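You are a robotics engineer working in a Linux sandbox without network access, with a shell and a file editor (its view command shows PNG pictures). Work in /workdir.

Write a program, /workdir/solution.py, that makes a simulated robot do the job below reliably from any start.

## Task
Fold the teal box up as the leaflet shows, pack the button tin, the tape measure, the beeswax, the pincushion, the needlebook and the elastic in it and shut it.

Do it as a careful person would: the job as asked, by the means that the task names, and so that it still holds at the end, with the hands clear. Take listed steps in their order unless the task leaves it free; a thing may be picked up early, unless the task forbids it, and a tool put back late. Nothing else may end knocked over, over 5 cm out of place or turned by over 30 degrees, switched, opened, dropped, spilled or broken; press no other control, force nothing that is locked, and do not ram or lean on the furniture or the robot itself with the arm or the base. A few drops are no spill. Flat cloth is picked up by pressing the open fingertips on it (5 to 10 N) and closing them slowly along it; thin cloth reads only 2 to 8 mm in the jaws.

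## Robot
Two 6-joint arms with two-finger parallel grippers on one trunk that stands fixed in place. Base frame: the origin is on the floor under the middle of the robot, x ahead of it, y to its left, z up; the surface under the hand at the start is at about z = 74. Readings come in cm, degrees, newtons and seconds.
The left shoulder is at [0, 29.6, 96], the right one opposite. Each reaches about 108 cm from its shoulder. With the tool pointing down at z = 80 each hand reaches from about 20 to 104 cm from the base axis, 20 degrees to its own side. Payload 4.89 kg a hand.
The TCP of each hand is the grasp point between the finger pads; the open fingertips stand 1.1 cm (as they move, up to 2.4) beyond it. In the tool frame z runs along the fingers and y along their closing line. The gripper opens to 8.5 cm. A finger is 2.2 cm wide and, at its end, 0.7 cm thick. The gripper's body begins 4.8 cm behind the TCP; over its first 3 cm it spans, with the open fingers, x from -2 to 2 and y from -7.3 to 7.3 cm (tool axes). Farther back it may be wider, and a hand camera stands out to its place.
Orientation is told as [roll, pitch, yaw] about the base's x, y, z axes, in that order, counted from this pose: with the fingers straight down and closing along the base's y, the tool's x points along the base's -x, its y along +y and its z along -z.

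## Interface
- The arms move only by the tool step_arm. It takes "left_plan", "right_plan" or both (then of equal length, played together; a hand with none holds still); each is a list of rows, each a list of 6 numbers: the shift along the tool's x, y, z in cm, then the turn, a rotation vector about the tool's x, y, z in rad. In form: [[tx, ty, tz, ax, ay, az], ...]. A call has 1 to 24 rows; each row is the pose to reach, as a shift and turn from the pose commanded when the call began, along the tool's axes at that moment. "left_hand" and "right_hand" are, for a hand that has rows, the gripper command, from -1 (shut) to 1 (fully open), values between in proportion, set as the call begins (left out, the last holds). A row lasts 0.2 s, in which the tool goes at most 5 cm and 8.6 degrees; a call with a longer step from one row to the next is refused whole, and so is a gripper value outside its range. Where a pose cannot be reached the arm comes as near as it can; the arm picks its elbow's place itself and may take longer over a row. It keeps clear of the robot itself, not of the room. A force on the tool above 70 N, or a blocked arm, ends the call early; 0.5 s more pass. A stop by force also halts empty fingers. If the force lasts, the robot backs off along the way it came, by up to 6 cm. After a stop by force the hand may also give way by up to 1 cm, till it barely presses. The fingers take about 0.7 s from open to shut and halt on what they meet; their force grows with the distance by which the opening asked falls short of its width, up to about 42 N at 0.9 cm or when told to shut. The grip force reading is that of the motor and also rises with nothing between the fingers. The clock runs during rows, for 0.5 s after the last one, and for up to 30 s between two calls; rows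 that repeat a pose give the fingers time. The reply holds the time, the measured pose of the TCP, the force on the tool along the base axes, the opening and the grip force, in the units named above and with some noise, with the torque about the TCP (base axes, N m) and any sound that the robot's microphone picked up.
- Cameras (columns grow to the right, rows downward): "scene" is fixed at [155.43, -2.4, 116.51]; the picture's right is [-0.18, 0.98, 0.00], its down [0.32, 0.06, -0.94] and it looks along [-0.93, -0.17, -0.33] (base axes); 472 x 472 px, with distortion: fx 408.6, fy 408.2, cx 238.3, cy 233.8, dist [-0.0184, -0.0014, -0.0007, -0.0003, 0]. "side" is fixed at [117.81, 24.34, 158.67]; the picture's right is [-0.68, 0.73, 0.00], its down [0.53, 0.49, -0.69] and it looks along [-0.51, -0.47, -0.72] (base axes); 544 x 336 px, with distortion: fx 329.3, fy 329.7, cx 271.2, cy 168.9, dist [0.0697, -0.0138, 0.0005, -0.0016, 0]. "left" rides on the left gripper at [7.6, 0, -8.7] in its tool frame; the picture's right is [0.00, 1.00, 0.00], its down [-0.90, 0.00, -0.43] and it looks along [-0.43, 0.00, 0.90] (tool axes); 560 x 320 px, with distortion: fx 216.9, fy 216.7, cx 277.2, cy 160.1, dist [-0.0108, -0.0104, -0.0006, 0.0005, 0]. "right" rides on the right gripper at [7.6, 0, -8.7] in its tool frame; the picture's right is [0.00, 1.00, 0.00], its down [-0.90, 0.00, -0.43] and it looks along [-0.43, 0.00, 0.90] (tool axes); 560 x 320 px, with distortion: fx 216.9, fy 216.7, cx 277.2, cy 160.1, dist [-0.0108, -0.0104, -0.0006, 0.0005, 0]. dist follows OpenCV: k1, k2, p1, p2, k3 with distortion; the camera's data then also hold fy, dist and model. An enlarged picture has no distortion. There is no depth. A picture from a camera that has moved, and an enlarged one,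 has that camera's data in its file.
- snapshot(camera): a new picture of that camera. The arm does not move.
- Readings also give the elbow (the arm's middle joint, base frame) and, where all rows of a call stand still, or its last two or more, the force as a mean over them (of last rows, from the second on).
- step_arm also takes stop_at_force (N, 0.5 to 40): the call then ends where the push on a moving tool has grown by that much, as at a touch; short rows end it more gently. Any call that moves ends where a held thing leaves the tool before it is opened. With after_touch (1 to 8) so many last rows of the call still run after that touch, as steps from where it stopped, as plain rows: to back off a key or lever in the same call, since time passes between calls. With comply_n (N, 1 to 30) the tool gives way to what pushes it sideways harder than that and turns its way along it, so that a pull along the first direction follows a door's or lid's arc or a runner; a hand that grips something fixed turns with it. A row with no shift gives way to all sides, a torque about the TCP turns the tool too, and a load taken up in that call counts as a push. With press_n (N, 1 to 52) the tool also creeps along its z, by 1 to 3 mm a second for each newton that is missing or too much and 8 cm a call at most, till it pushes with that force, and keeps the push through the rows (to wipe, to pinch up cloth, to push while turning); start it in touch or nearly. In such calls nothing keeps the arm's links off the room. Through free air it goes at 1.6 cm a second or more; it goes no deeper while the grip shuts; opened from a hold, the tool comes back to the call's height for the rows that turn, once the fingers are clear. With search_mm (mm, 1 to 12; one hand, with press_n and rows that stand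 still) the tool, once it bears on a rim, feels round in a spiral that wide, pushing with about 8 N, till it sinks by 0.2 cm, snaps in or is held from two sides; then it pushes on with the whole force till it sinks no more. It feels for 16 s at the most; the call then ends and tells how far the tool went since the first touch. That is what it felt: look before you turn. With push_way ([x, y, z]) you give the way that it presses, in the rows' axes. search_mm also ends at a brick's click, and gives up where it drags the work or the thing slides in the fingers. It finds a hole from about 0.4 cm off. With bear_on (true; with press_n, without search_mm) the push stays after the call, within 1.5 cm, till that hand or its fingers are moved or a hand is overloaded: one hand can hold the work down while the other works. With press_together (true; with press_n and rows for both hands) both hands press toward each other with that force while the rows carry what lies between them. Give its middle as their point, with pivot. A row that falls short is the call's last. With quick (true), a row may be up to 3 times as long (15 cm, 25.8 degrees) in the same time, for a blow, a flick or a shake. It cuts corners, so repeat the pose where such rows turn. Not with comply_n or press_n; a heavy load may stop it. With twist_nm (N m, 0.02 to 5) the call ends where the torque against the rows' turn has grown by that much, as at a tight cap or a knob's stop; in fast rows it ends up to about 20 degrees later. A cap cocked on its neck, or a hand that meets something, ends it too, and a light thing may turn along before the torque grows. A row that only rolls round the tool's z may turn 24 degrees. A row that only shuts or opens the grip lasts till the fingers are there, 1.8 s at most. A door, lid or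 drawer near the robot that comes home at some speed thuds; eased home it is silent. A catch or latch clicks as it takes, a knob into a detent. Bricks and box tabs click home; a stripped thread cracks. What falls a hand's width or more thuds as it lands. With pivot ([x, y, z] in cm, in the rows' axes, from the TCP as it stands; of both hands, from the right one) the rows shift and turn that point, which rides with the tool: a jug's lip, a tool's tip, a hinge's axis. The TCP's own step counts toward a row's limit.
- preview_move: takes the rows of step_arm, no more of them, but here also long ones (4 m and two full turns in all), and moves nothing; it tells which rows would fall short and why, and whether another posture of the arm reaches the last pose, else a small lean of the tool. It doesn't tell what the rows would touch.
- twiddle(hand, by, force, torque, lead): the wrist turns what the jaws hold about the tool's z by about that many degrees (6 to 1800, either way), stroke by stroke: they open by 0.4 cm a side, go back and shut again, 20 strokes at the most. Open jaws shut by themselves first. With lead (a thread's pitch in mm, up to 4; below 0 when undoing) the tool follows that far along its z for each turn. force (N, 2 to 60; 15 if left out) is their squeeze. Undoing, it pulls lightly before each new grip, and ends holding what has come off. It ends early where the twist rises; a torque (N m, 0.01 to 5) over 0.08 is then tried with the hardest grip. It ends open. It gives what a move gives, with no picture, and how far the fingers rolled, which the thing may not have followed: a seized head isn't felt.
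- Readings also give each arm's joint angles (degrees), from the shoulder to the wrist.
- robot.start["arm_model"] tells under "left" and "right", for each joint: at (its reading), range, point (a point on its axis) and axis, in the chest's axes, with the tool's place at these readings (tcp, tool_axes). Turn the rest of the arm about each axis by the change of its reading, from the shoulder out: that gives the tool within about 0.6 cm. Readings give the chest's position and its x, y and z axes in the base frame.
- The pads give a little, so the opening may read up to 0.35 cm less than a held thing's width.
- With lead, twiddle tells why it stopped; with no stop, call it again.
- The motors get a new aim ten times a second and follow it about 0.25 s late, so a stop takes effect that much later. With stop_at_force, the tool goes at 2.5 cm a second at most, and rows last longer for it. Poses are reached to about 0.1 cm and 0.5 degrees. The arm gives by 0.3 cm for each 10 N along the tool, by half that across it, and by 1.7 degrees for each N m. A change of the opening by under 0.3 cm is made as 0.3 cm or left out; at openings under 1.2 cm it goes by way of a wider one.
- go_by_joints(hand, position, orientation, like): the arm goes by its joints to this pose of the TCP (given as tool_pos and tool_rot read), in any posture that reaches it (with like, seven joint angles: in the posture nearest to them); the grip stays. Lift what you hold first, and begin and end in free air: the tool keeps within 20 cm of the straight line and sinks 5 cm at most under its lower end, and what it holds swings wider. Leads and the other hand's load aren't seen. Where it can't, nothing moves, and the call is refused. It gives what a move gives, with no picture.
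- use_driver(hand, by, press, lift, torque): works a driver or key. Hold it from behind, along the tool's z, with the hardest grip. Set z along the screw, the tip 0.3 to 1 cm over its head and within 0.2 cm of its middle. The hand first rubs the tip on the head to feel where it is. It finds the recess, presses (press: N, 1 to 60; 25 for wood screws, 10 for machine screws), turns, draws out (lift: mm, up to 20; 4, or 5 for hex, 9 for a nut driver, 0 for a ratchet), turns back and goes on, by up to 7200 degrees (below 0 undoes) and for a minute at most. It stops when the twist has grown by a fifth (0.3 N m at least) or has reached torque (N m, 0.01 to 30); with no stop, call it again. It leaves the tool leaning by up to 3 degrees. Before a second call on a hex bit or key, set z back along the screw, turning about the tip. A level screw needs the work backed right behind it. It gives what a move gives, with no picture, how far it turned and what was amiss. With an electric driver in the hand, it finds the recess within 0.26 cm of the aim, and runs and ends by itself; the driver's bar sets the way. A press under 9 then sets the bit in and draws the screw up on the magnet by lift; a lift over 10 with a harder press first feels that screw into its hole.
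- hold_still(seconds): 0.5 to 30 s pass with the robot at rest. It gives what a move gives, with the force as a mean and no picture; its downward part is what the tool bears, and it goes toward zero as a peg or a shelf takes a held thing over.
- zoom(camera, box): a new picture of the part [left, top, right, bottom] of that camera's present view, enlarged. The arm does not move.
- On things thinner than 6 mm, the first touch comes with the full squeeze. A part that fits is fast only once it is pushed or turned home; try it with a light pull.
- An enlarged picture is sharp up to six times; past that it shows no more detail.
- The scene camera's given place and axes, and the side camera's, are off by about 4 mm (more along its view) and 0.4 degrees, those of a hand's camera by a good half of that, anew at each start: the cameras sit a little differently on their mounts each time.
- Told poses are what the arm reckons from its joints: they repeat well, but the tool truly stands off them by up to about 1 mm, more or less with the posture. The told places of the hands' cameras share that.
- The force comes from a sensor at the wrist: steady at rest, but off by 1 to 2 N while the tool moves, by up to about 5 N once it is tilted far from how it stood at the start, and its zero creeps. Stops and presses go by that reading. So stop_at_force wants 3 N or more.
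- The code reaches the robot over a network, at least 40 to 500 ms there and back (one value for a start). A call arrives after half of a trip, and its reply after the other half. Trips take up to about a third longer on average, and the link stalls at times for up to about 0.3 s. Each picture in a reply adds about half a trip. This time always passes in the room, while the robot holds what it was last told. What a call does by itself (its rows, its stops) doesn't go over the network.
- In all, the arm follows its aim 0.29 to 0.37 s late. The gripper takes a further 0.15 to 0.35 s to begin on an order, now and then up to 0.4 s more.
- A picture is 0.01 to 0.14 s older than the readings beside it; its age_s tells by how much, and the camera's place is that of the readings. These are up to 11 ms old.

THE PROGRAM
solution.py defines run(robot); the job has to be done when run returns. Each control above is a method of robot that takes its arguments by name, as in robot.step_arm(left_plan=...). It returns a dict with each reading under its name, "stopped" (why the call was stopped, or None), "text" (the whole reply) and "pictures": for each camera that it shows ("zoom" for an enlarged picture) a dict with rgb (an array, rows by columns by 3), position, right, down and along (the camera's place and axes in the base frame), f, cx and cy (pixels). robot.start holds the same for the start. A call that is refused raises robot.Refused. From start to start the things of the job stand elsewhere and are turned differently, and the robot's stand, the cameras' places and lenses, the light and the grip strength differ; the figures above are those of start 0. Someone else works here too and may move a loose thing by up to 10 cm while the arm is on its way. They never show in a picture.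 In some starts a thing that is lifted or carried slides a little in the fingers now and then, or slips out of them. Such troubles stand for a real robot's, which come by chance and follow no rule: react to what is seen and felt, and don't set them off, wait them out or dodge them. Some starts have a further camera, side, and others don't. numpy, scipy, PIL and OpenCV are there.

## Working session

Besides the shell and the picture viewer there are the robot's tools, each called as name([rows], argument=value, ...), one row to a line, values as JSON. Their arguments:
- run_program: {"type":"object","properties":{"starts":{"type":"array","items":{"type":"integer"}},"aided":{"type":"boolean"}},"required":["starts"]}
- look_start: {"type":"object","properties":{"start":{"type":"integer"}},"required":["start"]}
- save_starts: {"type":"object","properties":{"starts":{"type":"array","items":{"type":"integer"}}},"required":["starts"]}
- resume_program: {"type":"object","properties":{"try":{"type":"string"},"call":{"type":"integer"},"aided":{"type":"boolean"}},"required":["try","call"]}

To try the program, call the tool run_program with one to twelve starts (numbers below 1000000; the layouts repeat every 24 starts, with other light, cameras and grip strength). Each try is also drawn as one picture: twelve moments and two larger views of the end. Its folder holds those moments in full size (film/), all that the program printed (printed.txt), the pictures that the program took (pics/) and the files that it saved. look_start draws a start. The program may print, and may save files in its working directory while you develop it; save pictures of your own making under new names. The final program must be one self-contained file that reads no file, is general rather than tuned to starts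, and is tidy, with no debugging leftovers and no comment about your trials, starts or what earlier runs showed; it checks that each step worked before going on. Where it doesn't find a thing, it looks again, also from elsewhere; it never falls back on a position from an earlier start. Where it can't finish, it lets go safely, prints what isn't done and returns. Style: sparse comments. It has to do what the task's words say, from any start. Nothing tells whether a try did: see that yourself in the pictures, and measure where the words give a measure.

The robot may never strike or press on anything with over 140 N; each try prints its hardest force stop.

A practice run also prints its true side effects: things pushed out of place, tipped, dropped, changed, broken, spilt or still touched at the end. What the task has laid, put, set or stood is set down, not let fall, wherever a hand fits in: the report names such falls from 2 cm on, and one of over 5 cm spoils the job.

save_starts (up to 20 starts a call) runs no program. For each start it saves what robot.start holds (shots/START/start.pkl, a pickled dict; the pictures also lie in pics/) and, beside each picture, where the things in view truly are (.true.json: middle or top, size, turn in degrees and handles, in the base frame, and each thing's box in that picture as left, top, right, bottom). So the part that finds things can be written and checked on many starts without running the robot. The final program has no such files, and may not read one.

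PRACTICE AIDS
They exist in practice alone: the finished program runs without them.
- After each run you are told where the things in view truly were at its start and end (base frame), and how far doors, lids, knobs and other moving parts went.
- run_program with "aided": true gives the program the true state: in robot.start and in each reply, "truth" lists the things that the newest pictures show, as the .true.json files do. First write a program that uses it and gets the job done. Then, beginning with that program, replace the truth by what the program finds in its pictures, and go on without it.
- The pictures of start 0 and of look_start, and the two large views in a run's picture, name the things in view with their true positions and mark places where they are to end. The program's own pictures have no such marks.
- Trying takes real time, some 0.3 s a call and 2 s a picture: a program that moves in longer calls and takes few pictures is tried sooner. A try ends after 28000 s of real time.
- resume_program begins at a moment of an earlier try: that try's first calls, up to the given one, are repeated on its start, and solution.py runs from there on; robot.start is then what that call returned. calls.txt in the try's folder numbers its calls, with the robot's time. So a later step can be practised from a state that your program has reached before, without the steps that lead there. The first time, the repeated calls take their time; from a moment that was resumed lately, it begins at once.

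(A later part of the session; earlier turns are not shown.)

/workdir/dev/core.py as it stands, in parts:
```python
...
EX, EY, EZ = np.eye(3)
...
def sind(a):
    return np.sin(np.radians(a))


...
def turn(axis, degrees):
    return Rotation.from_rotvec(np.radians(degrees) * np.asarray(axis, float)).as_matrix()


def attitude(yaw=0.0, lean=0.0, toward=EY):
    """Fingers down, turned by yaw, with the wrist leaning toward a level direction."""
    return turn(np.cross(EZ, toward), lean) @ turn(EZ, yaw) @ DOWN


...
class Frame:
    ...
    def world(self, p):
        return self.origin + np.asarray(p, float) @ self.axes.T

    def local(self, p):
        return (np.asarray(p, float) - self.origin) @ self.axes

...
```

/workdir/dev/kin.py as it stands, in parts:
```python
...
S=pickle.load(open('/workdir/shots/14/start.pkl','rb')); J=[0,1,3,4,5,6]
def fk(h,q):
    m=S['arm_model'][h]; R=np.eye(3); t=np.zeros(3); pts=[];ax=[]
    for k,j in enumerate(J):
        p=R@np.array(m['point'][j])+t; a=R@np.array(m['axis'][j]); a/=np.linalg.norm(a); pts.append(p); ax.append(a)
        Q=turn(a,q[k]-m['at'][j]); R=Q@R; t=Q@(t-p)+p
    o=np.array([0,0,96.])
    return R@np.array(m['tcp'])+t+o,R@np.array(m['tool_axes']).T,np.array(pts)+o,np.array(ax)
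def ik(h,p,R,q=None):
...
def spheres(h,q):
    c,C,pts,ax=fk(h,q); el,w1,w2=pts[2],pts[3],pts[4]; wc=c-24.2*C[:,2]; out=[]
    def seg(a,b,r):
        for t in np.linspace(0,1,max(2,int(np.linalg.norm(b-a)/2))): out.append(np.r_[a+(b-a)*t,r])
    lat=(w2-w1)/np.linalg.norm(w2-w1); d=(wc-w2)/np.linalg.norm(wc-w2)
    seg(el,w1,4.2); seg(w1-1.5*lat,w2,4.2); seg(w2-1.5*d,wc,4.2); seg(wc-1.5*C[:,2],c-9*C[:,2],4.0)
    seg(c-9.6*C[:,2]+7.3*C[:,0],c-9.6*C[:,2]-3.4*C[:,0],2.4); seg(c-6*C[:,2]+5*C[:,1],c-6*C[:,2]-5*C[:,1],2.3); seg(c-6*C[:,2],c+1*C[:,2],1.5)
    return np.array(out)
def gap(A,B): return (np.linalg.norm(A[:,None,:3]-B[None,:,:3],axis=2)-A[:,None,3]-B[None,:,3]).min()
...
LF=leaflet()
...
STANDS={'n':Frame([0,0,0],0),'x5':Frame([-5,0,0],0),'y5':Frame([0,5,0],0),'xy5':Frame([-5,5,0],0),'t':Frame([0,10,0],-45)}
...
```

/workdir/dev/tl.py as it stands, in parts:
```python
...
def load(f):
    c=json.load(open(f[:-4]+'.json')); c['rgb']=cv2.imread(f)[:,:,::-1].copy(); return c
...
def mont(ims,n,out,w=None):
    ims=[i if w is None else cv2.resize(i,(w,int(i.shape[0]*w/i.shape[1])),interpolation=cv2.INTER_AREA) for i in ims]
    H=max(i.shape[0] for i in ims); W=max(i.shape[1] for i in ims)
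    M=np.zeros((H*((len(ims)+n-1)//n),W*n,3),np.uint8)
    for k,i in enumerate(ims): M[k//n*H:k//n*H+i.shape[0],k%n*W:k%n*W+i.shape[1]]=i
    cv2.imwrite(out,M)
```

```bash
cd /workdir && cat > dev/k3.py <<'P'
exec(open('/workdir/dev/kin.py').read())
def ik2(h,p,R,j6):
    m=S['arm_model'][h]; q=np.array([m['at'][j] for j in J]); q[5]=j6; q[0]=10 if h=='right' else 0
    return ik(h,p,R,q)
for st in ['n','x5','y5','xy5']:
  f=STANDS[st]
  for it in [(93,-31),(93,-13),(102,-31),(102,-22),(102,-13)]:
    out=[]
    for lean in (0,10,15,20,25,30,35,40,45):
        R=attitude(177,lean,-EX); r=[]
        for up in (0,8):
            p=np.array([it[0],it[1],75.6+up])-R@[0,0,2.35]-np.array([up*0.3,0,0])
            q=ik2('right',f.local(p),f.axes.T@R,-160)
            if q is None: r.append('--'); continue
            s=spheres('right',q); s[:,:3]=f.world(s[:,:3]); r.append('%d/%d'%(q[2],gap(s,LF)))
        out.append('%d:%s'%(lean,','.join(r)))
    print(st,it,' '.join(out))
P
python3 dev/k3.py
```

```text
n (93, -31) 0:--,-- 10:--,-- 15:--,-- 20:--,-- 25:--,-- 30:--,-- 35:--,-- 40:--,-- 45:--,--
n (93, -13) 0:15/7,25/11 10:40/11,46/14 15:48/11,53/14 20:54/11,59/13 25:59/11,64/12 30:63/11,69/12 35:67/10,72/11 40:69/9,75/11 45:71/9,78/10
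n (102, -31) 0:--,-- 10:--,-- 15:--,-- 20:--,-- 25:--,-- 30:--,-- 35:--,-- 40:--,-- 45:--,--
n (102, -22) 0:--,-- 10:--,11/4 15:17/3,29/7 20:30/4,39/7 25:39/4,46/6 30:45/4,52/5 35:50/3,57/5 40:53/3,61/4 45:56/3,64/4
n (102, -13) 0:--,-- 10:--,-- 15:--,8/7 20:12/6,26/10 25:26/7,36/11 30:34/8,43/11 35:40/9,49/11 40:44/9,53/11 45:47/9,56/11
x5 (93, -31) 0:--,-- 10:--,-- 15:--,-- 20:--,-- 25:--,-- 30:--,-- 35:--,-- 40:--,-- 45:--,--
x5 (93, -13) 0:--,-- 10:10/6,24/10 15:27/8,36/12 20:37/9,44/13 25:44/10,50/12 30:49/10,56/12 35:53/10,60/11 40:57/9,64/11 45:59/9,66/10
x5 (102, -31) 0:--,-- 10:--,-- 15:--,-- 20:--,-- 25:--,-- 30:--,-- 35:--,-- 40:--,-- 45:--,--
x5 (102, -22) 0:--,-- 10:--,-- 15:--,-- 20:--,-- 25:--,24/5 30:20/2,34/5 35:29/3,40/5 40:35/3,46/4 45:39/2,49/4
x5 (102, -13) 0:--,-- 10:--,-- 15:--,-- 20:--,-- 25:--,-- 30:--,18/7 35:9/6,29/9 40:21/6,35/9 45:26/7,40/9
y5 (93, -31) 0:--,-- 10:--,-- 15:--,-- 20:--,-- 25:--,-- 30:--,-- 35:--,-- 40:--,-- 45:--,--
y5 (93, -13) 0:26/11,33/15 10:46/12,51/15 15:53/12,58/14 20:59/12,64/13 25:64/12,68/13 30:68/11,73/12 35:71/10,76/11 40:73/9,79/11 45:75/9,82/11
y5 (102, -31) 0:--,-- 10:--,-- 15:--,-- 20:--,-- 25:--,-- 30:--,-- 35:--,-- 40:--,-- 45:--,--
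y5 (102, -22) 0:--,-- 10:--,-- 15:--,-- 20:--,-- 25:--,-- 30:--,-- 35:--,-- 40:--,-- 45:--,--
y5 (102, -13) 0:--,-- 10:--,-- 15:2/8,23/12 20:25/10,34/13 25:34/11,42/13 30:41/11,49/13 35:46/11,54/13 40:50/11,58/12 45:52/11,61/12
xy5 (93, -31) 0:--,-- 10:--,-- 15:--,-- 20:--,-- 25:--,-- 30:--,-- 35:--,-- 40:--,-- 45:--,--
xy5 (93, -13) 0:--,-- 10:24/10,32/14 15:35/11,42/14 20:43/12,49/13 25:49/12,55/13 30:54/11,60/12 35:58/10,65/12 40:61/10,68/11 45:63/9,71/11
xy5 (102, -31) 0:--,-- 10:--,-- 15:--,-- 20:--,-- 25:--,-- 30:--,-- 35:--,-- 40:--,-- 45:--,--
xy5 (102, -22) 0:--,-- 10:--,-- 15:--,-- 20:--,-- 25:--,-- 30:--,-- 35:--,-- 40:--,-- 45:--,--
xy5 (102, -13) 0:--,-- 10:--,-- 15:--,-- 20:--,-- 25:--,16/10 30:11/8,28/11 35:23/9,36/12 40:30/9,42/12 45:34/10,46/12
```

```bash
cd /workdir && cat > dev/k3.py <<'P'
exec(open('/workdir/dev/kin.py').read())
def ik2(h,p,R,j6):
    m=S['arm_model'][h]; q=np.array([m['at'][j] for j in J]); q[5]=j6; q[0]=10 if h=='right' else 0
    return ik(h,p,R,q)
for st in ['n','xy5','x5']:
  f=STANDS[st]
  for it in [(93,-31),(102,-31),(102,-22),(102,-13)]:
   for yaw in (172,160,145):
    out=[]
    for lean in (20,30,35,40,45):
        R=attitude(yaw,lean,turn(EZ,yaw)@EX); r=[]
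        p=np.array([it[0],it[1],75.6])-R@[0,0,2.35]
        q=ik2('right',f.local(p),f.axes.T@R,-160)
        if q is None: out.append('%d:--'%lean); continue
        s=spheres('right',q); s[:,:3]=f.world(s[:,:3]); out.append('%d:e%d j%d g%d'%(lean,q[2],q[5],gap(s,LF)))
    print(st,it,yaw,' | '.join(out))
P
python3 dev/k3.py
```

```text
n (93, -31) 172 20:e66 j-173 g-1 | 30:e74 j-173 g-2 | 35:e77 j-173 g-3 | 40:e79 j-173 g-3 | 45:e81 j-174 g-3
n (93, -31) 160 20:e64 j-160 g0 | 30:e71 j-161 g0 | 35:e74 j-161 g0 | 40:e76 j-162 g-1 | 45:e78 j-163 g-1
n (93, -31) 145 20:e60 j-144 g1 | 30:e67 j-145 g3 | 35:e69 j-145 g3 | 40:e71 j-146 g3 | 45:e72 j-147 g3
n (102, -31) 172 20:e37 j-173 g0 | 30:e49 j-173 g-1 | 35:e54 j-173 g-1 | 40:e57 j-173 g-1 | 45:e59 j-174 g-2
n (102, -31) 160 20:e34 j-160 g0 | 30:e46 j-161 g0 | 35:e50 j-161 g1 | 40:e53 j-162 g1 | 45:e55 j-163 g1
n (102, -31) 145 20:e27 j-144 g1 | 30:e39 j-145 g3 | 35:e42 j-146 g3 | 40:e45 j-147 g4 | 45:e47 j-148 g4
n (102, -22) 172 20:e28 j-167 g4 | 30:e43 j-168 g5 | 35:e48 j-168 g5 | 40:e51 j-168 g5 | 45:e53 j-169 g5
n (102, -22) 160 20:e23 j-155 g5 | 30:e38 j-155 g6 | 35:e43 j-156 g7 | 40:e46 j-157 g7 | 45:e48 j-158 g7
n (102, -22) 145 20:e9 j-139 g4 | 30:e28 j-139 g7 | 35:e32 j-140 g8 | 40:e35 j-141 g8 | 45:e37 j-142 g9
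n (102, -13) 172 20:e2 j-162 g6 | 30:e31 j-162 g9 | 35:e37 j-163 g9 | 40:e41 j-163 g10 | 45:e44 j-164 g10
n (102, -13) 160 20:-- | 30:e23 j-150 g9 | 35:e29 j-151 g10 | 40:e33 j-152 g10 | 45:e36 j-153 g11
n (102, -13) 145 20:-- | 30:-- | 35:e7 j-134 g10 | 40:e15 j-135 g11 | 45:e18 j-137 g11
xy5 (93, -31) 172 20:-- | 30:-- | 35:-- | 40:-- | 45:--
xy5 (93, -31) 160 20:e52 j-163 g0 | 30:e61 j-164 g0 | 35:e64 j-164 g0 | 40:e67 j-165 g0 | 45:e68 j-166 g0
xy5 (93, -31) 145 20:e47 j-148 g2 | 30:e56 j-148 g3 | 35:e58 j-149 g3 | 40:e61 j-150 g3 | 45:e62 j-151 g3
xy5 (102, -31) 172 20:-- | 30:-- | 35:-- | 40:-- | 45:--
xy5 (102, -31) 160 20:-- | 30:e27 j-164 g1 | 35:e33 j-164 g1 | 40:e38 j-165 g1 | 45:e41 j-166 g1
xy5 (102, -31) 145 20:-- | 30:e13 j-148 g3 | 35:e22 j-149 g4 | 40:e27 j-150 g4 | 45:e30 j-151 g5
xy5 (102, -22) 172 20:-- | 30:e25 j-171 g6 | 35:e32 j-171 g6 | 40:e37 j-171 g6 | 45:e41 j-172 g5
xy5 (102, -22) 160 20:-- | 30:e16 j-158 g7 | 35:e25 j-159 g8 | 40:e31 j-160 g8 | 45:e34 j-161 g8
xy5 (102, -22) 145 20:-- | 30:-- | 35:-- | 40:e13 j-145 g9 | 45:e18 j-146 g9
xy5 (102, -13) 172 20:-- | 30:-- | 35:e18 j-166 g10 | 40:e26 j-167 g10 | 45:e30 j-167 g11
xy5 (102, -13) 160 20:-- | 30:-- | 35:-- | 40:e13 j-155 g11 | 45:e19 j-156 g12
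xy5 (102, -13) 145 20:-- | 30:-- | 35:-- | 40:-- | 45:--
x5 (93, -31) 172 20:e52 j-173 g-1 | 30:e61 j-173 g-2 | 35:e65 j-173 g-3 | 40:e68 j-173 g-3 | 45:e70 j-174 g-3
x5 (93, -31) 160 20:e49 j-160 g0 | 30:e58 j-161 g0 | 35:e62 j-161 g0 | 40:e64 j-162 g-1 | 45:e66 j-163 g-1
x5 (93, -31) 145 20:e45 j-144 g1 | 30:e53 j-145 g3 | 35:e56 j-145 g3 | 40:e58 j-146 g3 | 45:e59 j-148 g3
x5 (102, -31) 172 20:-- | 30:e28 j-173 g-1 | 35:e35 j-173 g-1 | 40:e40 j-173 g-1 | 45:e43 j-174 g-2
x5 (102, -31) 160 20:-- | 30:e22 j-161 g0 | 35:e30 j-161 g0 | 40:e35 j-162 g0 | 45:e38 j-163 g0
x5 (102, -31) 145 20:-- | 30:-- | 35:e15 j-146 g2 | 40:e21 j-147 g3 | 45:e25 j-148 g3
x5 (102, -22) 172 20:-- | 30:e16 j-168 g3 | 35:e26 j-168 g4 | 40:e32 j-169 g4 | 45:e36 j-169 g4
x5 (102, -22) 160 20:-- | 30:-- | 35:e16 j-156 g4 | 40:e23 j-157 g5 | 45:e27 j-158 g5
x5 (102, -22) 145 20:-- | 30:-- | 35:-- | 40:-- | 45:--
x5 (102, -13) 172 20:-- | 30:-- | 35:-- | 40:e13 j-164 g7 | 45:e20 j-165 g7
x5 (102, -13) 160 20:-- | 30:-- | 35:-- | 40:-- | 45:--
x5 (102, -13) 145 20:-- | 30:-- | 35:-- | 40:-- | 45:--
```

```bash
cd /workdir && python3 - <<'P'
import json,glob
th={}
for f in glob.glob('shots/[0237]/pics/*.true.json'):
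    for t in json.load(open(f))['things']: th[t['name']]=t
for n,t in th.items():
    if 'teal box ' not in n: print({k:v for k,v in t.items() if k!='box'})
P
cat > dev/k4.py <<'P'
exec(open('/workdir/dev/kin.py').read())
np.set_printoptions(precision=1,suppress=True)
for it,yaw,lean in [((93,-31),160,30),((93,-31),145,30),((93,-31),130,30),((102,-31),160,35),((102,-31),145,35),((102,-22),172,35)]:
    R=attitude(yaw,lean,turn(EZ,yaw)@EX); p=np.array([it[0],it[1],75.6])-R@[0,0,2.35]
    m=S['arm_model']['right']; q=np.array([m['at'][j] for j in J]); q[5]=-160; q[0]=10
    q=ik('right',p,R,q); A=spheres('right',q); D=np.linalg.norm(A[:,None,:3]-LF[None,:,:3],axis=2)-A[:,None,3]
    i,j=np.unravel_index(D.argmin(),D.shape); print(it,yaw,A[i],LF[j],D.min().round(1),'el,w1,w2',fk('right',q)[2][2:5].ravel())
P
python3 dev/k4.py
```

```text
{'name': 'teal box', 'centre': [63.5, -22.9, 74.4], 'size': [19.3, 17.3, 0.3], 'yaw': 101.0, 'tilt': 0, 'foot_top_z': [74.1, 74.6]}
{'name': 'button tin', 'centre': [102.0, -31.0, 75.9], 'size': [4.6, 4.5, 1.9], 'yaw': 180.0, 'tilt': 0, 'foot_top_z': [74.9, 76.8]}
{'name': 'tape measure', 'centre': [93.0, -22.0, 75.8], 'size': [4.6, 4.5, 1.7], 'yaw': 180.0, 'tilt': 0, 'foot_top_z': [74.9, 76.6]}
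{'name': 'beeswax', 'centre': [102.0, -13.0, 75.8], 'size': [3.8, 3.7, 1.7], 'yaw': 180.0, 'tilt': 0, 'foot_top_z': [74.9, 76.6]}
{'name': 'pincushion', 'centre': [93.0, -31.0, 75.9], 'size': [4.6, 4.5, 2.0], 'yaw': 180.0, 'tilt': 0, 'foot_top_z': [74.9, 76.9]}
{'name': 'needlebook', 'centre': [102.0, -22.1, 75.8], 'size': [5.6, 3.8, 1.7], 'yaw': -176.0, 'tilt': 0, 'foot_top_z': [74.9, 76.6]}
{'name': 'elastic', 'centre': [93.0, -13.0, 75.8], 'size': [5.6, 3.0, 1.7], 'yaw': 177.0, 'tilt': 0, 'foot_top_z': [74.9, 76.6]}
{'name': 'helicopter leaflet', 'centre': [48.0, -48.9, 87.3], 'size': [42.0, 19.3, 26.5], 'yaw': 0.0, 'tilt': 0, 'foot_top_z': [74.0, 100.5]}
{'name': 'box leaflet', 'centre': [92.9, -47.8, 87.3], 'size': [42.0, 19.3, 26.5], 'yaw': -177.0, 'tilt': 0, 'foot_top_z': [74.0, 100.7]}
{'name': 'lower rotor', 'centre': [62.5, -62.3, 74.7], 'size': [26.8, 2.6, 1.4], 'yaw': 0.0, 'tilt': 0, 'foot_top_z': [74.0, 75.4]}
{'name': 'helicopter frame', 'centre': [56.5, -68.5, 75.8], 'size': [21.4, 4.7, 3.6], 'yaw': 0.0, 'tilt': 0, 'foot_top_z': [74.0, 77.6]}
(93, -31) 160 [ 72.1 -40.9  93.9   4.2] [ 69.  -43.2  92.3   0. ] -0.0 el,w1,w2 [ 41.8 -40.3 118.8  72.1 -39.4  93.9  71.7 -26.7  93.9]
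(93, -31) 145 [ 68.6 -37.1  98.4   4.2] [ 69.  -44.1  96.4   0. ] 3.1 el,w1,w2 [ 42.4 -38.8 117.8  73.9 -36.7  94.5  73.  -24.   94.5]
(93, -31) 130 [ 68.9 -35.1 100.1   4.2] [ 69.  -44.6  98.5   0. ] 5.4 el,w1,w2 [ 43.1 -37.7 116.2  76.2 -34.4  95.5  75.  -21.8  95.5]
(102, -31) 160 [ 70.3 -39.1  97.3   4.2] [ 69.  -44.1  96.4   0. ] 1.0 el,w1,w2 [ 45.6 -40.  111.2  79.7 -38.8  91.9  79.3 -26.1  91.9]
(102, -31) 145 [ 69.9 -36.5  98.1   4.2] [ 69.  -44.1  96.4   0. ] 3.7 el,w1,w2 [ 46.3 -38.3 109.1  81.7 -35.6  92.6  80.8 -22.9  92.6]
(102, -22) 172 [ 68.6 -34.6  97.9   4.2] [ 69.  -44.1  96.4   0. ] 5.4 el,w1,w2 [ 45.7 -37.1 110.3  80.  -33.4  91.7  78.7 -20.8  91.7]
```

```bash
cd /workdir && python3 - <<'P'
import sys; sys.path.insert(0,'dev')
from tl import *
ims=[]
for s,c in [(12,'scene'),(2,'scene'),(7,'scene'),(14,'right'),(3,'right'),(23,'right')]:
    d=pickle.load(open(f'shots/{s}/start.pkl','rb')); ims.append(d['pictures'][c]['rgb'][:,:,::-1])
mont(ims,3,'dev/a.png',560)
P
```

```text
(no output)
```

View /workdir/dev/a.png

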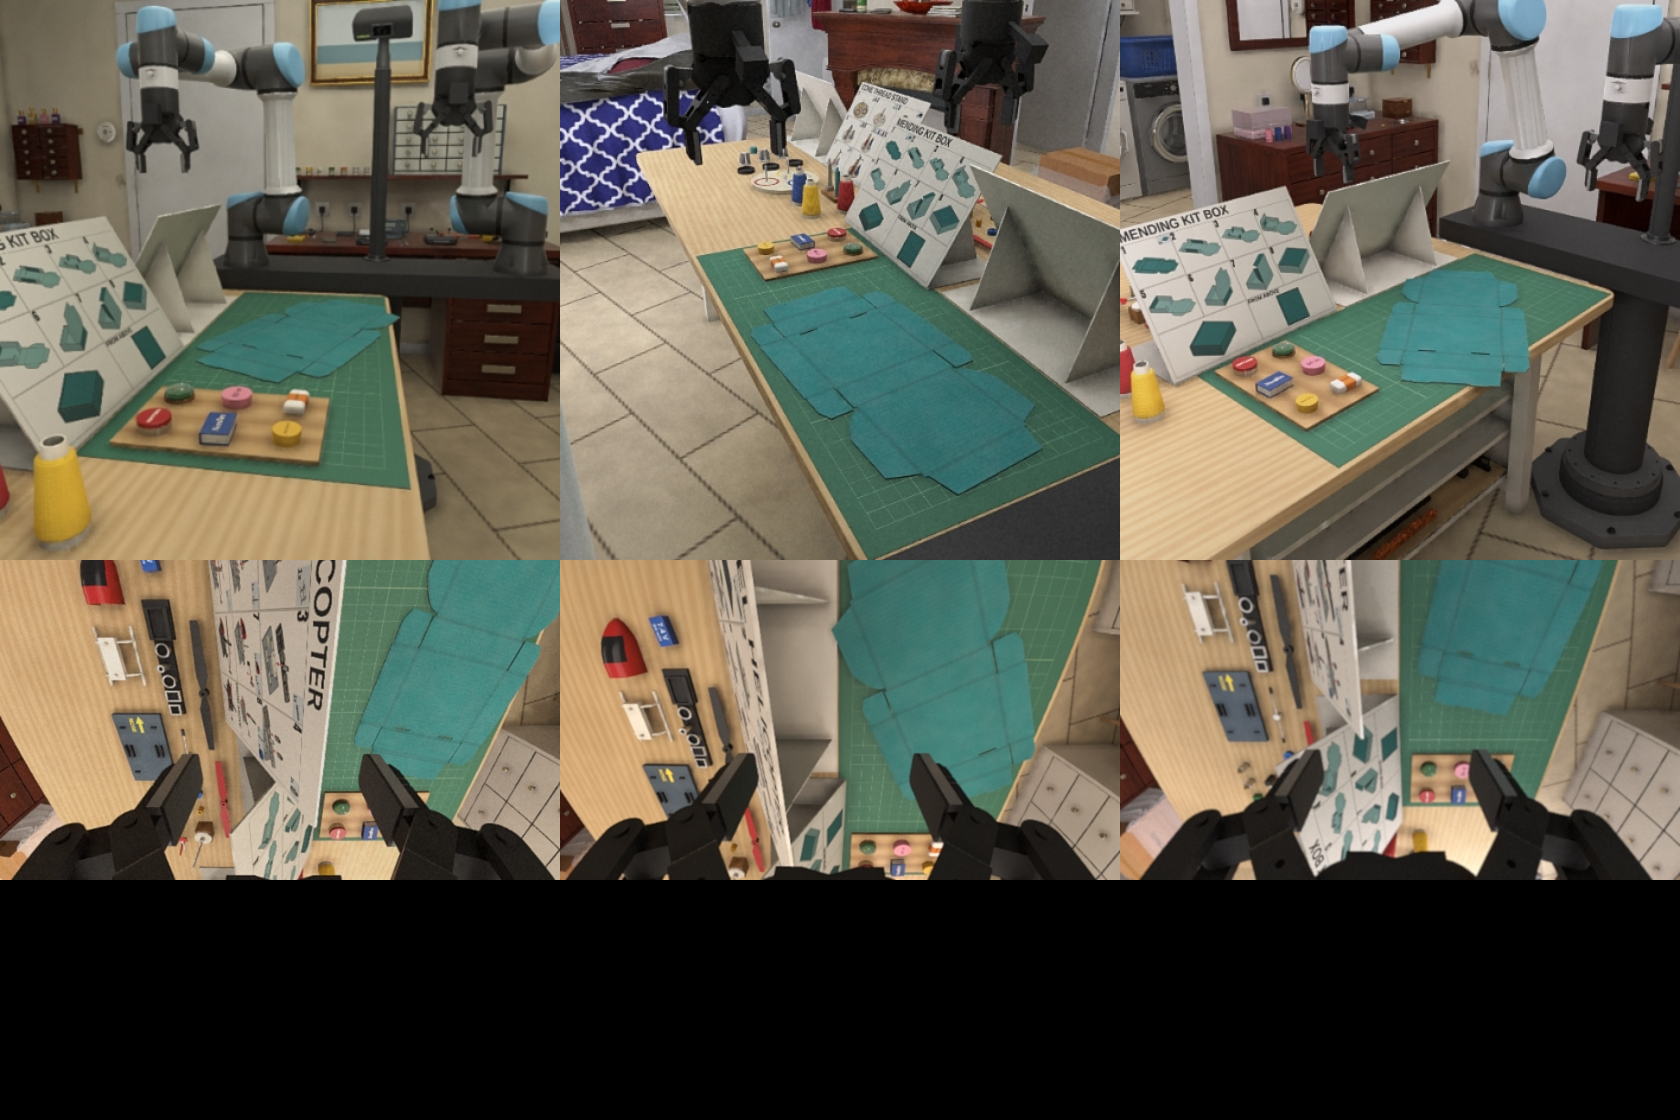

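```bash
cd /workdir && for r in 032 033 034; do echo "== $r"; sed -n '/^def run/,$p' runs/${r}_start14/solution.py; cut -c1-170 runs/${r}_start14/printed.txt | head -24; done; echo; cut -c1-150 runs/026_start14/printed.txt | tail -22
```

```text
== 032
def run(robot):
    job=Job(Spy(robot,106)); arms=job.arms; LEVEL[0]=1
    job.box=box=Frame([58.03,-6.96,74.07],-1.0); hand='right'
    yaw = -90 * OUTWARD[hand]
    outward = attitude(yaw).T @ EX
    def at(x, z, width, lean=0.0):
        return box.pose([x, 0, z], attitude(yaw, lean, EX), outward * width / 2 + [0, 0, tip_reach(width)])
    def d(t): dbg(job,hand,t+' gf %.0f L%s'%(arms.reply[hand+'_gripper_force'],arms.force('left')),1)
    R=attitude(-90,22,EY)
    arms.go('left', press_n=45, push_way=(-R[2]).tolist(), bear_on=True)
    arms.go(hand, at(8.85,0.9,2.8), step=0.4)
    arms.go(hand, at(8.85,0.9,2.5), grip=0, rest=3); d('shut')
    for x,z,l in ((9.2,1.1,3),(9.5,1.3,6),(9.9,1.5,9),(10.2,1.7,12),(10.5,1.9,12)):
        arms.go(hand, at(x,z,2.0,l), step=0.2, swing=1.5, rest=4); d('%.1f'%x)
        if arms.width(hand)<1.3: break
    arms.go(hand, at(9.1,1.2,1.0,0), step=0.3, rest=3); d('back')
    arms.go(hand, grip=3.5, rest=3); d('open')
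    job.lift_off(hand,7); truebox(job)
    view(job,'side',box.world([5,0,3]),10,'end')
111 r shut gf 21 L[-6.3  2.5 45.6] tip [7.56 0.   0.87] F [-1.1 -1.1  1.3] w 2.57 H 46 N=90 P=91 NB=92 PB=90 FW=89 WT=96 IW=64
113 r 9.2 gf 21 L[-4.4  2.2 44.8] tip [7.69 0.02 0.95] F [-11.7  -0.4   0.5] w 2.48 H 45 N=90 P=91 NB=92 PB=90 FW=89 WT=95 IW=66
115 r 9.5 gf 20 L[-0.4  1.2 44.4] tip [7.89 0.11 1.03] F [-13.1   1.   -3.1] w 2.41 H 44 N=90 P=91 NB=92 PB=90 FW=89 WT=93 IW=68
117 r 9.9 gf 21 L[ 2.1 -0.3 43.4] tip [8.27 0.12 1.17] F [-13.5   1.4  -5.4] w 1.91 H 43 N=90 P=91 NB=92 PB=90 FW=89 WT=80 IW=87
119 r 10.2 gf 21 L[ 3.6 -0.3 44.9] tip [8.51 0.17 1.2 ] F [-17.5   2.2  -8.8] w 1.75 H 45 N=90 P=91 NB=92 PB=90 FW=89 WT=76 IW=95
121 r 10.5 gf 21 L[ 7.7 -0.7 43.6] tip [8.69 0.2  1.27] F [-20.3   2.8 -12.7] w 1.72 H 44 N=90 P=91 NB=92 PB=90 FW=89 WT=75 IW=95
123 r back gf 20 L[ 7.1 -0.9 44. ] tip [8.75 0.16 1.38] F [4.2 2.9 2.6] w 1.58 H 44 N=90 P=91 NB=92 PB=90 FW=89 WT=74 IW=98
125 r open gf 0 L[ 6.3 -0.5 44. ] tip [8.74 0.16 1.42] F [-0.3 -0.5  0.3] w 3.56 H 44 N=90 P=91 NB=92 PB=90 FW=90 WT=70 IW=104
127 BOX [58.66 -6.96] 0.3 tilt 0 N=90 P=91 NB=92 PB=90 FW=90 WT=70 IW=104
== 033
def run(robot):
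    job=Job(Spy(robot,125)); arms=job.arms; LEVEL[0]=1
    job.box=box=Frame([58.66,-6.96,74.07],0.3); hand='right'
    yaw = -90 * OUTWARD[hand]
    outward = attitude(yaw).T @ EX
    def at(x, z, width, lean=0.0):
        return box.pose([x, 0, z], attitude(yaw, lean, EX), outward * width / 2 + [0, 0, tip_reach(width)])
    def d(t): dbg(job,hand,t+' gf %.0f L%s'%(arms.reply[hand+'_gripper_force'],arms.force('left')),1)
    arms.go(hand, at(8.85,0.9,1.2), grip=0, rest=6); d('shut')
    arms.go(hand, at(9.0,0.9,1.0), rest=6); d('out')
    arms.go(hand, at(8.85,0.5,1.0), rest=6); d('down')
    arms.go(hand, grip=3.5, rest=3); d('open')
    job.lift_off(hand,7); truebox(job)
    view(job,'side',box.world([5,0,3]),10,'end')
128 r shut gf 21 L[ 5.1 -0.1 45.2] tip [ 8.31 -0.23  0.74] F [ 6.3 -0.3  1.4] w 0.96 H 45 N=89 P=88 NB=92 PB=90 FW=90 WT=72 IW=108
130 r out gf 21 L[ 5.1  0.  44.4] tip [ 8.31 -0.23  0.73] F [-2.1 -2.5  4. ] w 0.92 H 44 N=89 P=88 NB=92 PB=90 FW=90 WT=74 IW=106
132 r down gf 20 L[ 5.2  0.  44.4] tip [ 8.29 -0.23  0.7 ] F [ 0.2 -2.5  9.5] w 0.92 H 44 N=89 P=89 NB=92 PB=90 FW=90 WT=76 IW=104
 ! 133 ['heard: click, click']
134 r open gf 0 L[ 4.5  0.1 45.1] tip [ 8.32 -0.23  0.72] F [-0.8 -0.8  0.3] w 3.53 H 45 N=89 P=89 NB=92 PB=90 FW=90 WT=82 IW=97
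136 BOX [58.6  -6.96] 0.1 tilt 0 N=89 P=89 NB=92 PB=90 FW=90 WT=82 IW=97
== 034
def run(robot):
    job=Job(Spy(robot,136)); arms=job.arms; LEVEL[0]=1
    job.box=box=Frame([58.6,-6.96,74.07],0.1)
    job.seat_wall('right'); job.release('left'); truebox(job)
    job.travel('right',job.box.pose([-10,-16,12],attitude(0)))
    job.hold('left',-19.5,3.5)
    job.raise_flap('right',[-20.7,-9.2],-EY,4.3,170,dwell=3); truebox(job)
    job.release('left'); job.travel('left',job.box.pose([-20,20,12],attitude(0)))
    job.hold('right',-19.5,-3.5)
    job.raise_flap('left',[-20.7,9.2],EY,4.3,170,dwell=3); truebox(job)
    job.raise_flap('left',[-30.25,0],-EX,4.35,92,yaw=-90); truebox(job)
    job.release('right'); job.travel('right',job.box.pose([-20,-15,12],attitude(0)))
    job.hold('left',3,4.5)
    job.raise_back('right'); truebox(job)
139 r seat tip [8.33 0.03 5.63] F [-5.6 -3.2 22.5] w 0.0 H 44 N=89 P=89 NB=92 PB=90 FW=89 WT=90 IW=89
142 BOX [58.26 -6.84] 0.3 tilt 0 N=89 P=89 NB=92 PB=90 FW=90 WT=90 IW=89
145 l hold1 [-2.6  0.7 11.4] tip [-19.52   2.47   0.74] F [-3.1  1.5 13.1] w 0.0 H 0 
147 l hold2 [-4.7  0.6 31.1] tip [-19.53   2.46   0.72] F [-5.2  1.4 32.8] w 0.0 H 0 
149 r mat -0.02 tip [-20.7  -14.8    0.09] F [-0.9 -1.7  4.1] w 0.0 H 32 
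150 r preload -0.40 17.2 tip [-20.69 -14.09   0.08] F [ -0.2 -17.2   3.4] w 0.0 H 32 
151 r arc tip [-20.67 -11.91   3.91] F [-1.6 -9.8  7.1] w 0.0 H 33 
152 r back tip [-20.74 -14.75   2.27] F [-0.3  0.   0.3] w 0.0 H 33 
154 r fold tip [-20.66  -6.59   0.9 ] F [-1.2 -0.9  6.2] w 0.0 H 33 P=89 NB=92 PB=90 NW=168
155 r dwelt tip [-20.66  -6.59   0.88] F [-1.1 -0.9  5.4] w 0.0 H 33 
157 BOX [58.28 -6.78] -0.0 tilt 0 P=89 NB=92 PB=90 NW=97
161 r hold1 [-2.8 -0.3 14.3] tip [-19.45  -2.41   0.75] F [-3.9 -0.7 14.9] w 0.0 H 1 
163 r hold2 [-3.  -0.8 33.9] tip [-19.45  -2.42   0.73] F [-4.1 -1.2 34.5] w 0.0 H 1 
166 l mat -0.40 tip [-20.79  14.87  -0.5 ] F [-0.9  0.5  2. ] w 0.0 H 32 
167 l preload -0.40 23.4 tip [-20.82  14.5   -0.63] F [-0.6 24.2  1.6] w 0.0 H 32 
168 l arc tip [-20.8   12.16   3.5 ] F [-2.9  9.6 10.1] w 0.0 H 31 
169 l back tip [-20.8   15.22   1.73] F [-0.7  0.7  1.3] w 0.0 H 32 
171 l fold tip [-20.69   6.63   0.85] F [-0.4 -0.3  7. ] w 0.0 H 32 N=89 NB=92 PB=90 NW=97 PW=167
172 l dwelt tip [-20.69   6.63   0.85] F [-0.3 -0.4  7. ] w 0.0 H 32 
174 BOX [58.28 -6.92] 0.6 tilt 0 N=89 NB=92 PB=90 NW=97 PW=97
176 l mat 0.08 tip [-36.02  -0.12   0.09] F [-2.2 -1.3  7.7] w 0.0 H 31 
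177 l preload -0.40 13.2 tip [-35.22  -0.01   0.1 ] F [-14.1   1.3   6.6] w 0.0 H 31 
178 l arc tip [-33.1    0.03   3.89] F [-8.   1.9  5.7] w 0.0 H 31 
179 l back tip [-35.99  -0.09   2.2 ] F [-0.4  0.5  1.5] w 0.0 H 31 

76 r fold tip [10.55 -0.01  1.83] F [ 2.3 -0.5  3. ] w 0.0 H 37 P=86 NF=94 PF=94 PB=90 FW=1 WT=148 IW=11
77 r dwelt tip [10.54 -0.01  1.81] F [ 2.  -0.1  2.9] w 0.0 H 37 
79 BOX [58.03 -6.96] -1.0 tilt 0 P=86 PF=92 NB=92 PB=90 WT=84 IW=3
81 r mat -0.05 tip [17.54 -0.01  0.08] F [-2.   0.3  3.3] w 0.0 H 37 
82 r preload -0.40 9.4 tip [15.21 -0.09  0.09] F [ 9.  -0.3  1.4] w 0.0 H 37 
83 r preload -0.53 15.8 tip [15.19 -0.11  0.11] F [15.4  0.2  0.3] w 0.0 H 38 
84 r arc tip [12.32 -0.13  4.8 ] F [ 4.7 -0.9  2.2] w 0.0 H 37 
85 r back tip [15.78 -0.08  2.72] F [-0.6 -0.4  0.1] w 0.0 H 37 
87 r free tip [17.15 -0.04 11.09] F [-0.5 -0.5  0. ] w 0.0 H 36 P=86 PF=92 NB=92 PB=90 FW=28 WT=85 IW=3
90 r wall tip [ 5.17 -0.08  6.52] F [ 2.5 -0.4  0.1] w 8.12 H 37 P=86 NF=92 PF=98 PB=90 FW=87 WT=80 IW=3
93 r narrow tip [ 7.03 -0.09  5.9 ] F [ 0.6 -0.1 -0.8] w 4.85 H 37 P=86 NF=90 PF=94 PB=90 FW=86 WT=80 IW=3
95 r lean15 tip [ 6.43 -0.05  4.89] F [2.  1.  0.8] w 4.85 H 37 P=88 NF=94 PF=99 PB=90 FW=89 WT=85 IW=5
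97 r lean0 tip [ 6.42 -0.04  4.3 ] F [ 1.6 -1.2  2.8] w 4.85 H 37 P=92 NF=93 PF=98 PB=90 FW=90 WT=96 IW=8
99 r down tip [ 6.4  -0.03  3.5 ] F [ 0.2 -1.7  8.4] w 5.02 H 37 P=92 NF=92 PF=96 PB=90 FW=90 WT=93 IW=21
 ! 100 ['stopped in row 3 (right hand): the held thing left the tool; the commanded pose is now the measured one']
101 r pinch 3.7 gf 3 tip [ 7.01 -0.04  2.6 ] F [ 1.5 -0.6  1.7] w 3.83 H 37 P=92 NF=90 PF=91 PB=90 FW=88 WT=97 IW=37
 ! 102 ['stopped in row 3 (right hand): the held thing left the tool; the commanded pose is now the measured one']
103 r pinch 2.7 gf 4 tip [ 7.49 -0.01  2.13] F [-2.6 -1.   2.2] w 2.81 H 37 P=91 NF=90 PF=90 PB=90 FW=89 WT=98 IW=53
105 r pinch 1.8 gf 10 tip [ 7.79 -0.    2.13] F [-7.8 -2.1  5.1] w 2.15 H 36 P=91 NF=90 PF=90 PB=90 FW=89 WT=98 IW=62
107 r pinch 1.3 gf 20 tip [7.81 0.01 2.12] F [-11.8  -2.6   6.3] w 2.15 H 36 P=91 NF=90 PF=90 PB=90 FW=89 WT=97 IW=62
109 r pinch 0.9 gf 20 tip [7.91 0.05 2.12] F [-14.4  -2.6   6.7] w 2.11 H 38 P=91 NF=90 PF=90 PB=90 FW=89 WT=97 IW=63
112 BOX [58.14 -6.99] -0.8 tilt 0 P=86 NF=88 PF=88 PB=90 FW=51 WT=79 IW=33
```

```bash
cd /workdir
cat > dev/lay.py <<'P'
exec(open('/workdir/dev/core.py').read())
import sys
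from scipy.optimize import minimize
IT=[('tin',4.6,0,1.9),('tape',4.6,0,1.7),('wax',3.8,0,1.7),('pin',4.6,0,2.0),('book',3.8,5.6,1.7),('el',3.0,5.6,1.7)]
def grip(w):
    P=[]
    for s in np.r_[0:10.1:0.35]:
        o=np.interp(s,[0,3.2,4.6,5.6,9.5],[w/2+.7,w/2+.85,w/2+3.05,w/2+3.05,6.6]); hx=1.1 if s<3.3 else 1.4
        for sg in (1,-1):
            for x in (-hx,0,hx):
                P.append([x,sg*o,-s])
                if s<3: P.append([x,sg*w/2,-s])
    return np.array(P)
G=[grip(i[1]+0.9) for i in IT]
def sdf(P,it,c,yaw):
    d=P[:,:2]-c
    if not it[2]: r=np.hypot(*d.T)-it[1]/2
    else:
        d=np.abs(d@turn(EZ,yaw)[:2,:2])-[it[2]/2,it[1]/2]; r=np.hypot(*np.maximum(d,0).T)+np.minimum(d.max(1),0)
    return np.maximum(r,P[:,2]-0.3-it[3])
def outline(it,c,yaw):
    if not it[2]: a=np.radians(np.arange(0,360,15)); q=np.c_[np.cos(a),np.sin(a)]*it[1]/2
    else: t=np.linspace(-1,1,7); q=np.r_[np.c_[t,t*0+1],np.c_[t,t*0-1],np.c_[t*0+1,t],np.c_[t*0-1,t]]*[it[2]/2,it[1]/2]@turn(EZ,yaw)[:2,:2].T
    return np.c_[q+c,np.ones(len(q))]
LEANS=[(35,40),(15,25),(30,42),(20,30),(25,38),(15,25)]
def cons(v):
    v=v.reshape(6,3); C=[]
    for k,it in enumerate(IT):
        c,yaw=v[k,:2],v[k,2]*20; O=outline(it,c,yaw)
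        C+=[6.9-O[:,0].max(),O[:,0].min()+7.6,8.7-O[:,1].max(),O[:,1].min()+8.7]
        for j in range(k): C.append(sdf(O,IT[j],v[j,:2],v[j,2]*20).min()+0.2)
        for lean in LEANS[k]:
            R=attitude(yaw,lean,turn(EZ,yaw)@EX); P=G[k]@R.T+[c[0],c[1],0.3+0.3+1.1*sind(lean)]+0.45*R[:,2]*[1,1,0]
            up=P[:,2]-5.45
            for d in (7.85-P[:,0],P[:,0]+8.0,9.5-P[:,1],P[:,1]+9.5): C.append(np.maximum(d,up).min())
            for j in range(k): C.append(sdf(P,IT[j],v[j,:2],v[j,2]*20).min())
    return np.array(C)
rng=np.random.default_rng(int(sys.argv[1])); import time; t0=time.time(); res=[]
while time.time()-t0<400:
    sl=np.array([(3.9,-5.7,135),(3.9,-.5,180),(3.9,4.4,190),(-2.4,-5.5,100),(-2,0,170),(-2.5,4.4,185)],float)[rng.permutation(6)]+rng.normal(0,1,(6,3))*[1,1,25]
    sl[:,2]=np.clip(sl[:,2],90,190)/20; x=np.r_[sl.ravel(),-1]
    r=minimize(lambda x:-x[-1],x,method='SLSQP',bounds=[(-7,7),(-8,8),(4.4,9.5)]*6+[(-5,2)],constraints={'type':'ineq','fun':lambda x:cons(x[:-1])-x[-1]},options={'maxiter':30,'eps':0.02})
    res.append((cons(r.x[:-1]).min(),r.x[:-1].reshape(6,3)*[1,1,20]))
res.sort(key=lambda r:-r[0]); print(len(res))
for m,v in res[:4]: print(round(m,2),v.round(1).tolist())
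P
(python3 dev/lay.py 1 > dev/lay1.txt &  python3 dev/lay.py 2 > dev/lay2.txt; wait); cat dev/lay1.txt dev/lay2.txt
```

```text
1612
0.13 [[4.4, 4.1, 190.0], [-1.8, -6.3, 90.0], [4.4, -6.1, 134.1], [-2.0, 3.9, 190.0], [2.8, -1.2, 159.5], [-3.2, -1.2, 184.7]]
0.01 [[2.7, 4.2, 190.0], [-1.8, -6.4, 88.7], [4.6, -6.8, 124.6], [4.4, -1.4, 190.0], [-2.3, -0.7, 171.4], [-2.6, 4.4, 186.3]]
-0.04 [[4.6, -0.3, 190.0], [-3.5, 3.8, 183.7], [3.1, -4.7, 103.4], [-1.4, -0.2, 102.2], [-1.9, -5.8, 92.0], [3.7, 4.7, 187.8]]
-0.05 [[-2.2, 4.3, 190.0], [-2.0, -6.4, 88.0], [-1.3, -1.1, 177.8], [3.4, -5.7, 143.2], [3.7, -0.2, 170.3], [3.9, 4.8, 188.6]]
1739
0.14 [[-1.5, -1.8, 175.9], [-2.9, 3.9, 190.0], [3.4, -6.3, 111.0], [-2.1, -6.3, 88.0], [3.9, 3.7, 181.4], [3.9, -1.6, 176.3]]
0.12 [[4.4, -6.2, 132.4], [-1.6, -6.0, 93.0], [2.0, -1.0, 189.6], [4.5, 4.0, 190.0], [-2.6, -0.4, 178.2], [-3.6, 4.7, 189.6]]
0.02 [[4.2, -6.2, 124.0], [-2.6, -1.1, 167.8], [3.4, -0.7, 140.2], [-0.8, -5.4, 138.8], [-2.4, 4.4, 189.4], [4.0, 3.9, 180.6]]
-0.07 [[4.3, -6.3, 130.1], [1.9, -0.8, 189.5], [-1.2, 4.1, 190.0], [-1.4, -6.3, 93.0], [-3.2, -0.8, 175.7], [3.2, 4.7, 189.9]]
```

```bash
cd /workdir && python3 - <<'P'
s=open('dev/lay.py').read()
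s=s.replace("LEANS=[(35,40),(15,25),(30,42),(20,30),(25,38),(15,25)]","LEANS=[(38,)]*6")
a=s.index("while time.time()")
s=s[:a]+'''while time.time()-t0<150:
    o=np.array([(3.9,-5.7,135),(3.9,-.3,180),(-4,-5.5,45),(-2,0,170),(-2.5,4.4,185)],float)[rng.permutation(5)]
    sl=np.insert(o,2,(4.2,5.9,225),0)+rng.normal(0,1,(6,3))*[.7,.7,20]
    B=[(0,9.5)]*6; B[2]=(10.6,15)
    sl[:,2]/=20; sl[:,2]=np.clip(sl[:,2],*np.array(B).T); x=np.r_[sl.ravel(),-1]
    r=minimize(lambda x:-x[-1],x,method='SLSQP',bounds=sum([[(-7,7),(-8,8),b] for b in B],[])+[(-5,2)],constraints={'type':'ineq','fun':lambda x:cons(x[:-1])-x[-1]},options={'maxiter':40,'eps':0.02})
    res.append((cons(r.x[:-1]).min(),r.x[:-1].reshape(6,3)*[1,1,20]))
res.sort(key=lambda r:-r[0]); print(len(res))
for m,v in res[:5]: print(round(m,2),v.round(1).tolist())
'''
open('dev/lay.py','w').write(s)
P
(python3 dev/lay.py 1 > dev/lay1.txt &  python3 dev/lay.py 2 > dev/lay2.txt; wait); cat dev/lay1.txt dev/lay2.txt
```

```text
613
0.27 [[3.9, 0.3, 190.0], [-3.4, -6.1, 62.6], [3.5, 6.5, 235.1], [4.3, -5.8, 135.8], [-1.5, 4.4, 190.0], [-1.5, -1.1, 169.8]]
0.27 [[-0.9, -1.4, 166.7], [-4.2, -5.7, 41.8], [3.3, 6.1, 218.1], [3.9, 0.4, 190.0], [-2.0, 4.3, 188.5], [3.4, -5.2, 162.0]]
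0.27 [[4.1, -5.3, 135.8], [-1.5, -1.7, 166.6], [4.0, 5.0, 221.8], [-4.2, -6.0, 46.9], [-1.8, 4.3, 190.0], [3.6, -0.0, 187.7]]
0.25 [[-2.9, -6.1, 61.3], [4.3, -5.8, 140.1], [4.5, 6.0, 226.8], [4.1, 0.3, 184.1], [-2.1, 4.3, 188.0], [-2.0, -0.9, 180.9]]
0.25 [[3.7, -5.7, 132.8], [-3.5, -6.1, 62.8], [4.4, 6.2, 233.4], [4.2, 0.5, 181.8], [-2.0, 4.3, 188.4], [-2.1, -1.0, 172.9]]
527
0.27 [[3.9, 0.5, 176.8], [4.2, -5.8, 140.9], [4.5, 6.0, 229.7], [-1.1, -1.3, 179.5], [-1.8, 4.4, 190.0], [-4.4, -5.3, 55.5]]
0.27 [[4.1, -0.3, 145.9], [-4.3, -5.8, 41.1], [4.3, 5.9, 214.6], [4.0, -5.8, 125.4], [-1.4, -0.3, 190.0], [-2.0, 4.6, 188.8]]
0.27 [[4.3, -5.9, 137.3], [-4.4, -6.1, 49.8], [4.6, 5.2, 212.0], [-0.6, 4.0, 190.0], [3.8, -0.3, 179.7], [-2.0, -1.1, 171.4]]
0.23 [[4.0, 0.7, 125.0], [-1.7, 3.9, 189.5], [3.8, 6.4, 231.9], [-4.5, -5.9, 43.9], [3.7, -5.1, 114.4], [-0.9, -1.3, 190.0]]
0.21 [[2.8, -6.1, 115.0], [-1.5, -0.5, 190.0], [4.2, 5.9, 214.0], [-4.9, -4.8, 24.6], [3.7, -0.5, 175.8], [-2.1, 4.7, 189.2]]
```

```bash
cd /workdir && python3 - <<'P'
s=open('dev/lay.py').read()
s=s.replace("LEANS=[(38,)]*6","LEANS=[(35,42),(18,),(35,42),(22,),(35,),(18,)]")
a=s.index("while time.time()")
s=s[:a]+'''while time.time()-t0<60:
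    sl=np.array([(4.1,-5.8,135),(-1.8,-1.2,175),(4.3,6,225),(4,.2,180),(-4.2,-5.8,50),(-2.5,4.4,188)],float)+rng.normal(0,1,(6,3))*[.4,.4,10]
    B=[(0,9.5)]*6; B[2]=(10.6,15)
    sl[:,2]/=20; sl[:,2]=np.clip(sl[:,2],*np.array(B).T); x=np.r_[sl.ravel(),-1]
    r=minimize(lambda x:-x[-1],x,method='SLSQP',bounds=sum([[(-7,7),(-8,8),b] for b in B],[])+[(-5,2)],constraints={'type':'ineq','fun':lambda x:cons(x[:-1])-x[-1]},options={'maxiter':40,'eps':0.02})
    res.append((cons(r.x[:-1]).min(),r.x[:-1].reshape(6,3)*[1,1,20]))
res.sort(key=lambda r:-r[0]); print(len(res))
for m,v in res[:4]: print(round(m,2),v.round(1).tolist())
'''
open('dev/lay.py','w').write(s)
P
python3 dev/lay.py 1
```

```text
246
0.52 [[2.5, -5.9, 126.2], [-0.8, -0.3, 165.9], [3.7, 6.3, 235.0], [4.1, 0.3, 175.2], [-3.9, -4.8, 53.8], [-4.3, 4.0, 179.7]]
0.51 [[3.6, -5.9, 129.1], [-0.8, -0.3, 181.1], [2.6, 6.3, 245.8], [4.0, 0.5, 185.5], [-3.9, -4.8, 53.8], [-4.3, 4.0, 179.8]]
0.51 [[3.2, -5.9, 128.9], [-0.8, -0.4, 157.0], [3.1, 6.3, 236.6], [4.1, 0.4, 181.0], [-3.8, -4.8, 50.6], [-4.2, 4.0, 182.6]]
0.5 [[3.7, -5.9, 129.6], [-0.9, -0.3, 184.1], [3.7, 6.3, 235.1], [4.0, 0.4, 174.8], [-3.9, -4.8, 53.4], [-4.3, 4.0, 179.8]]
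```

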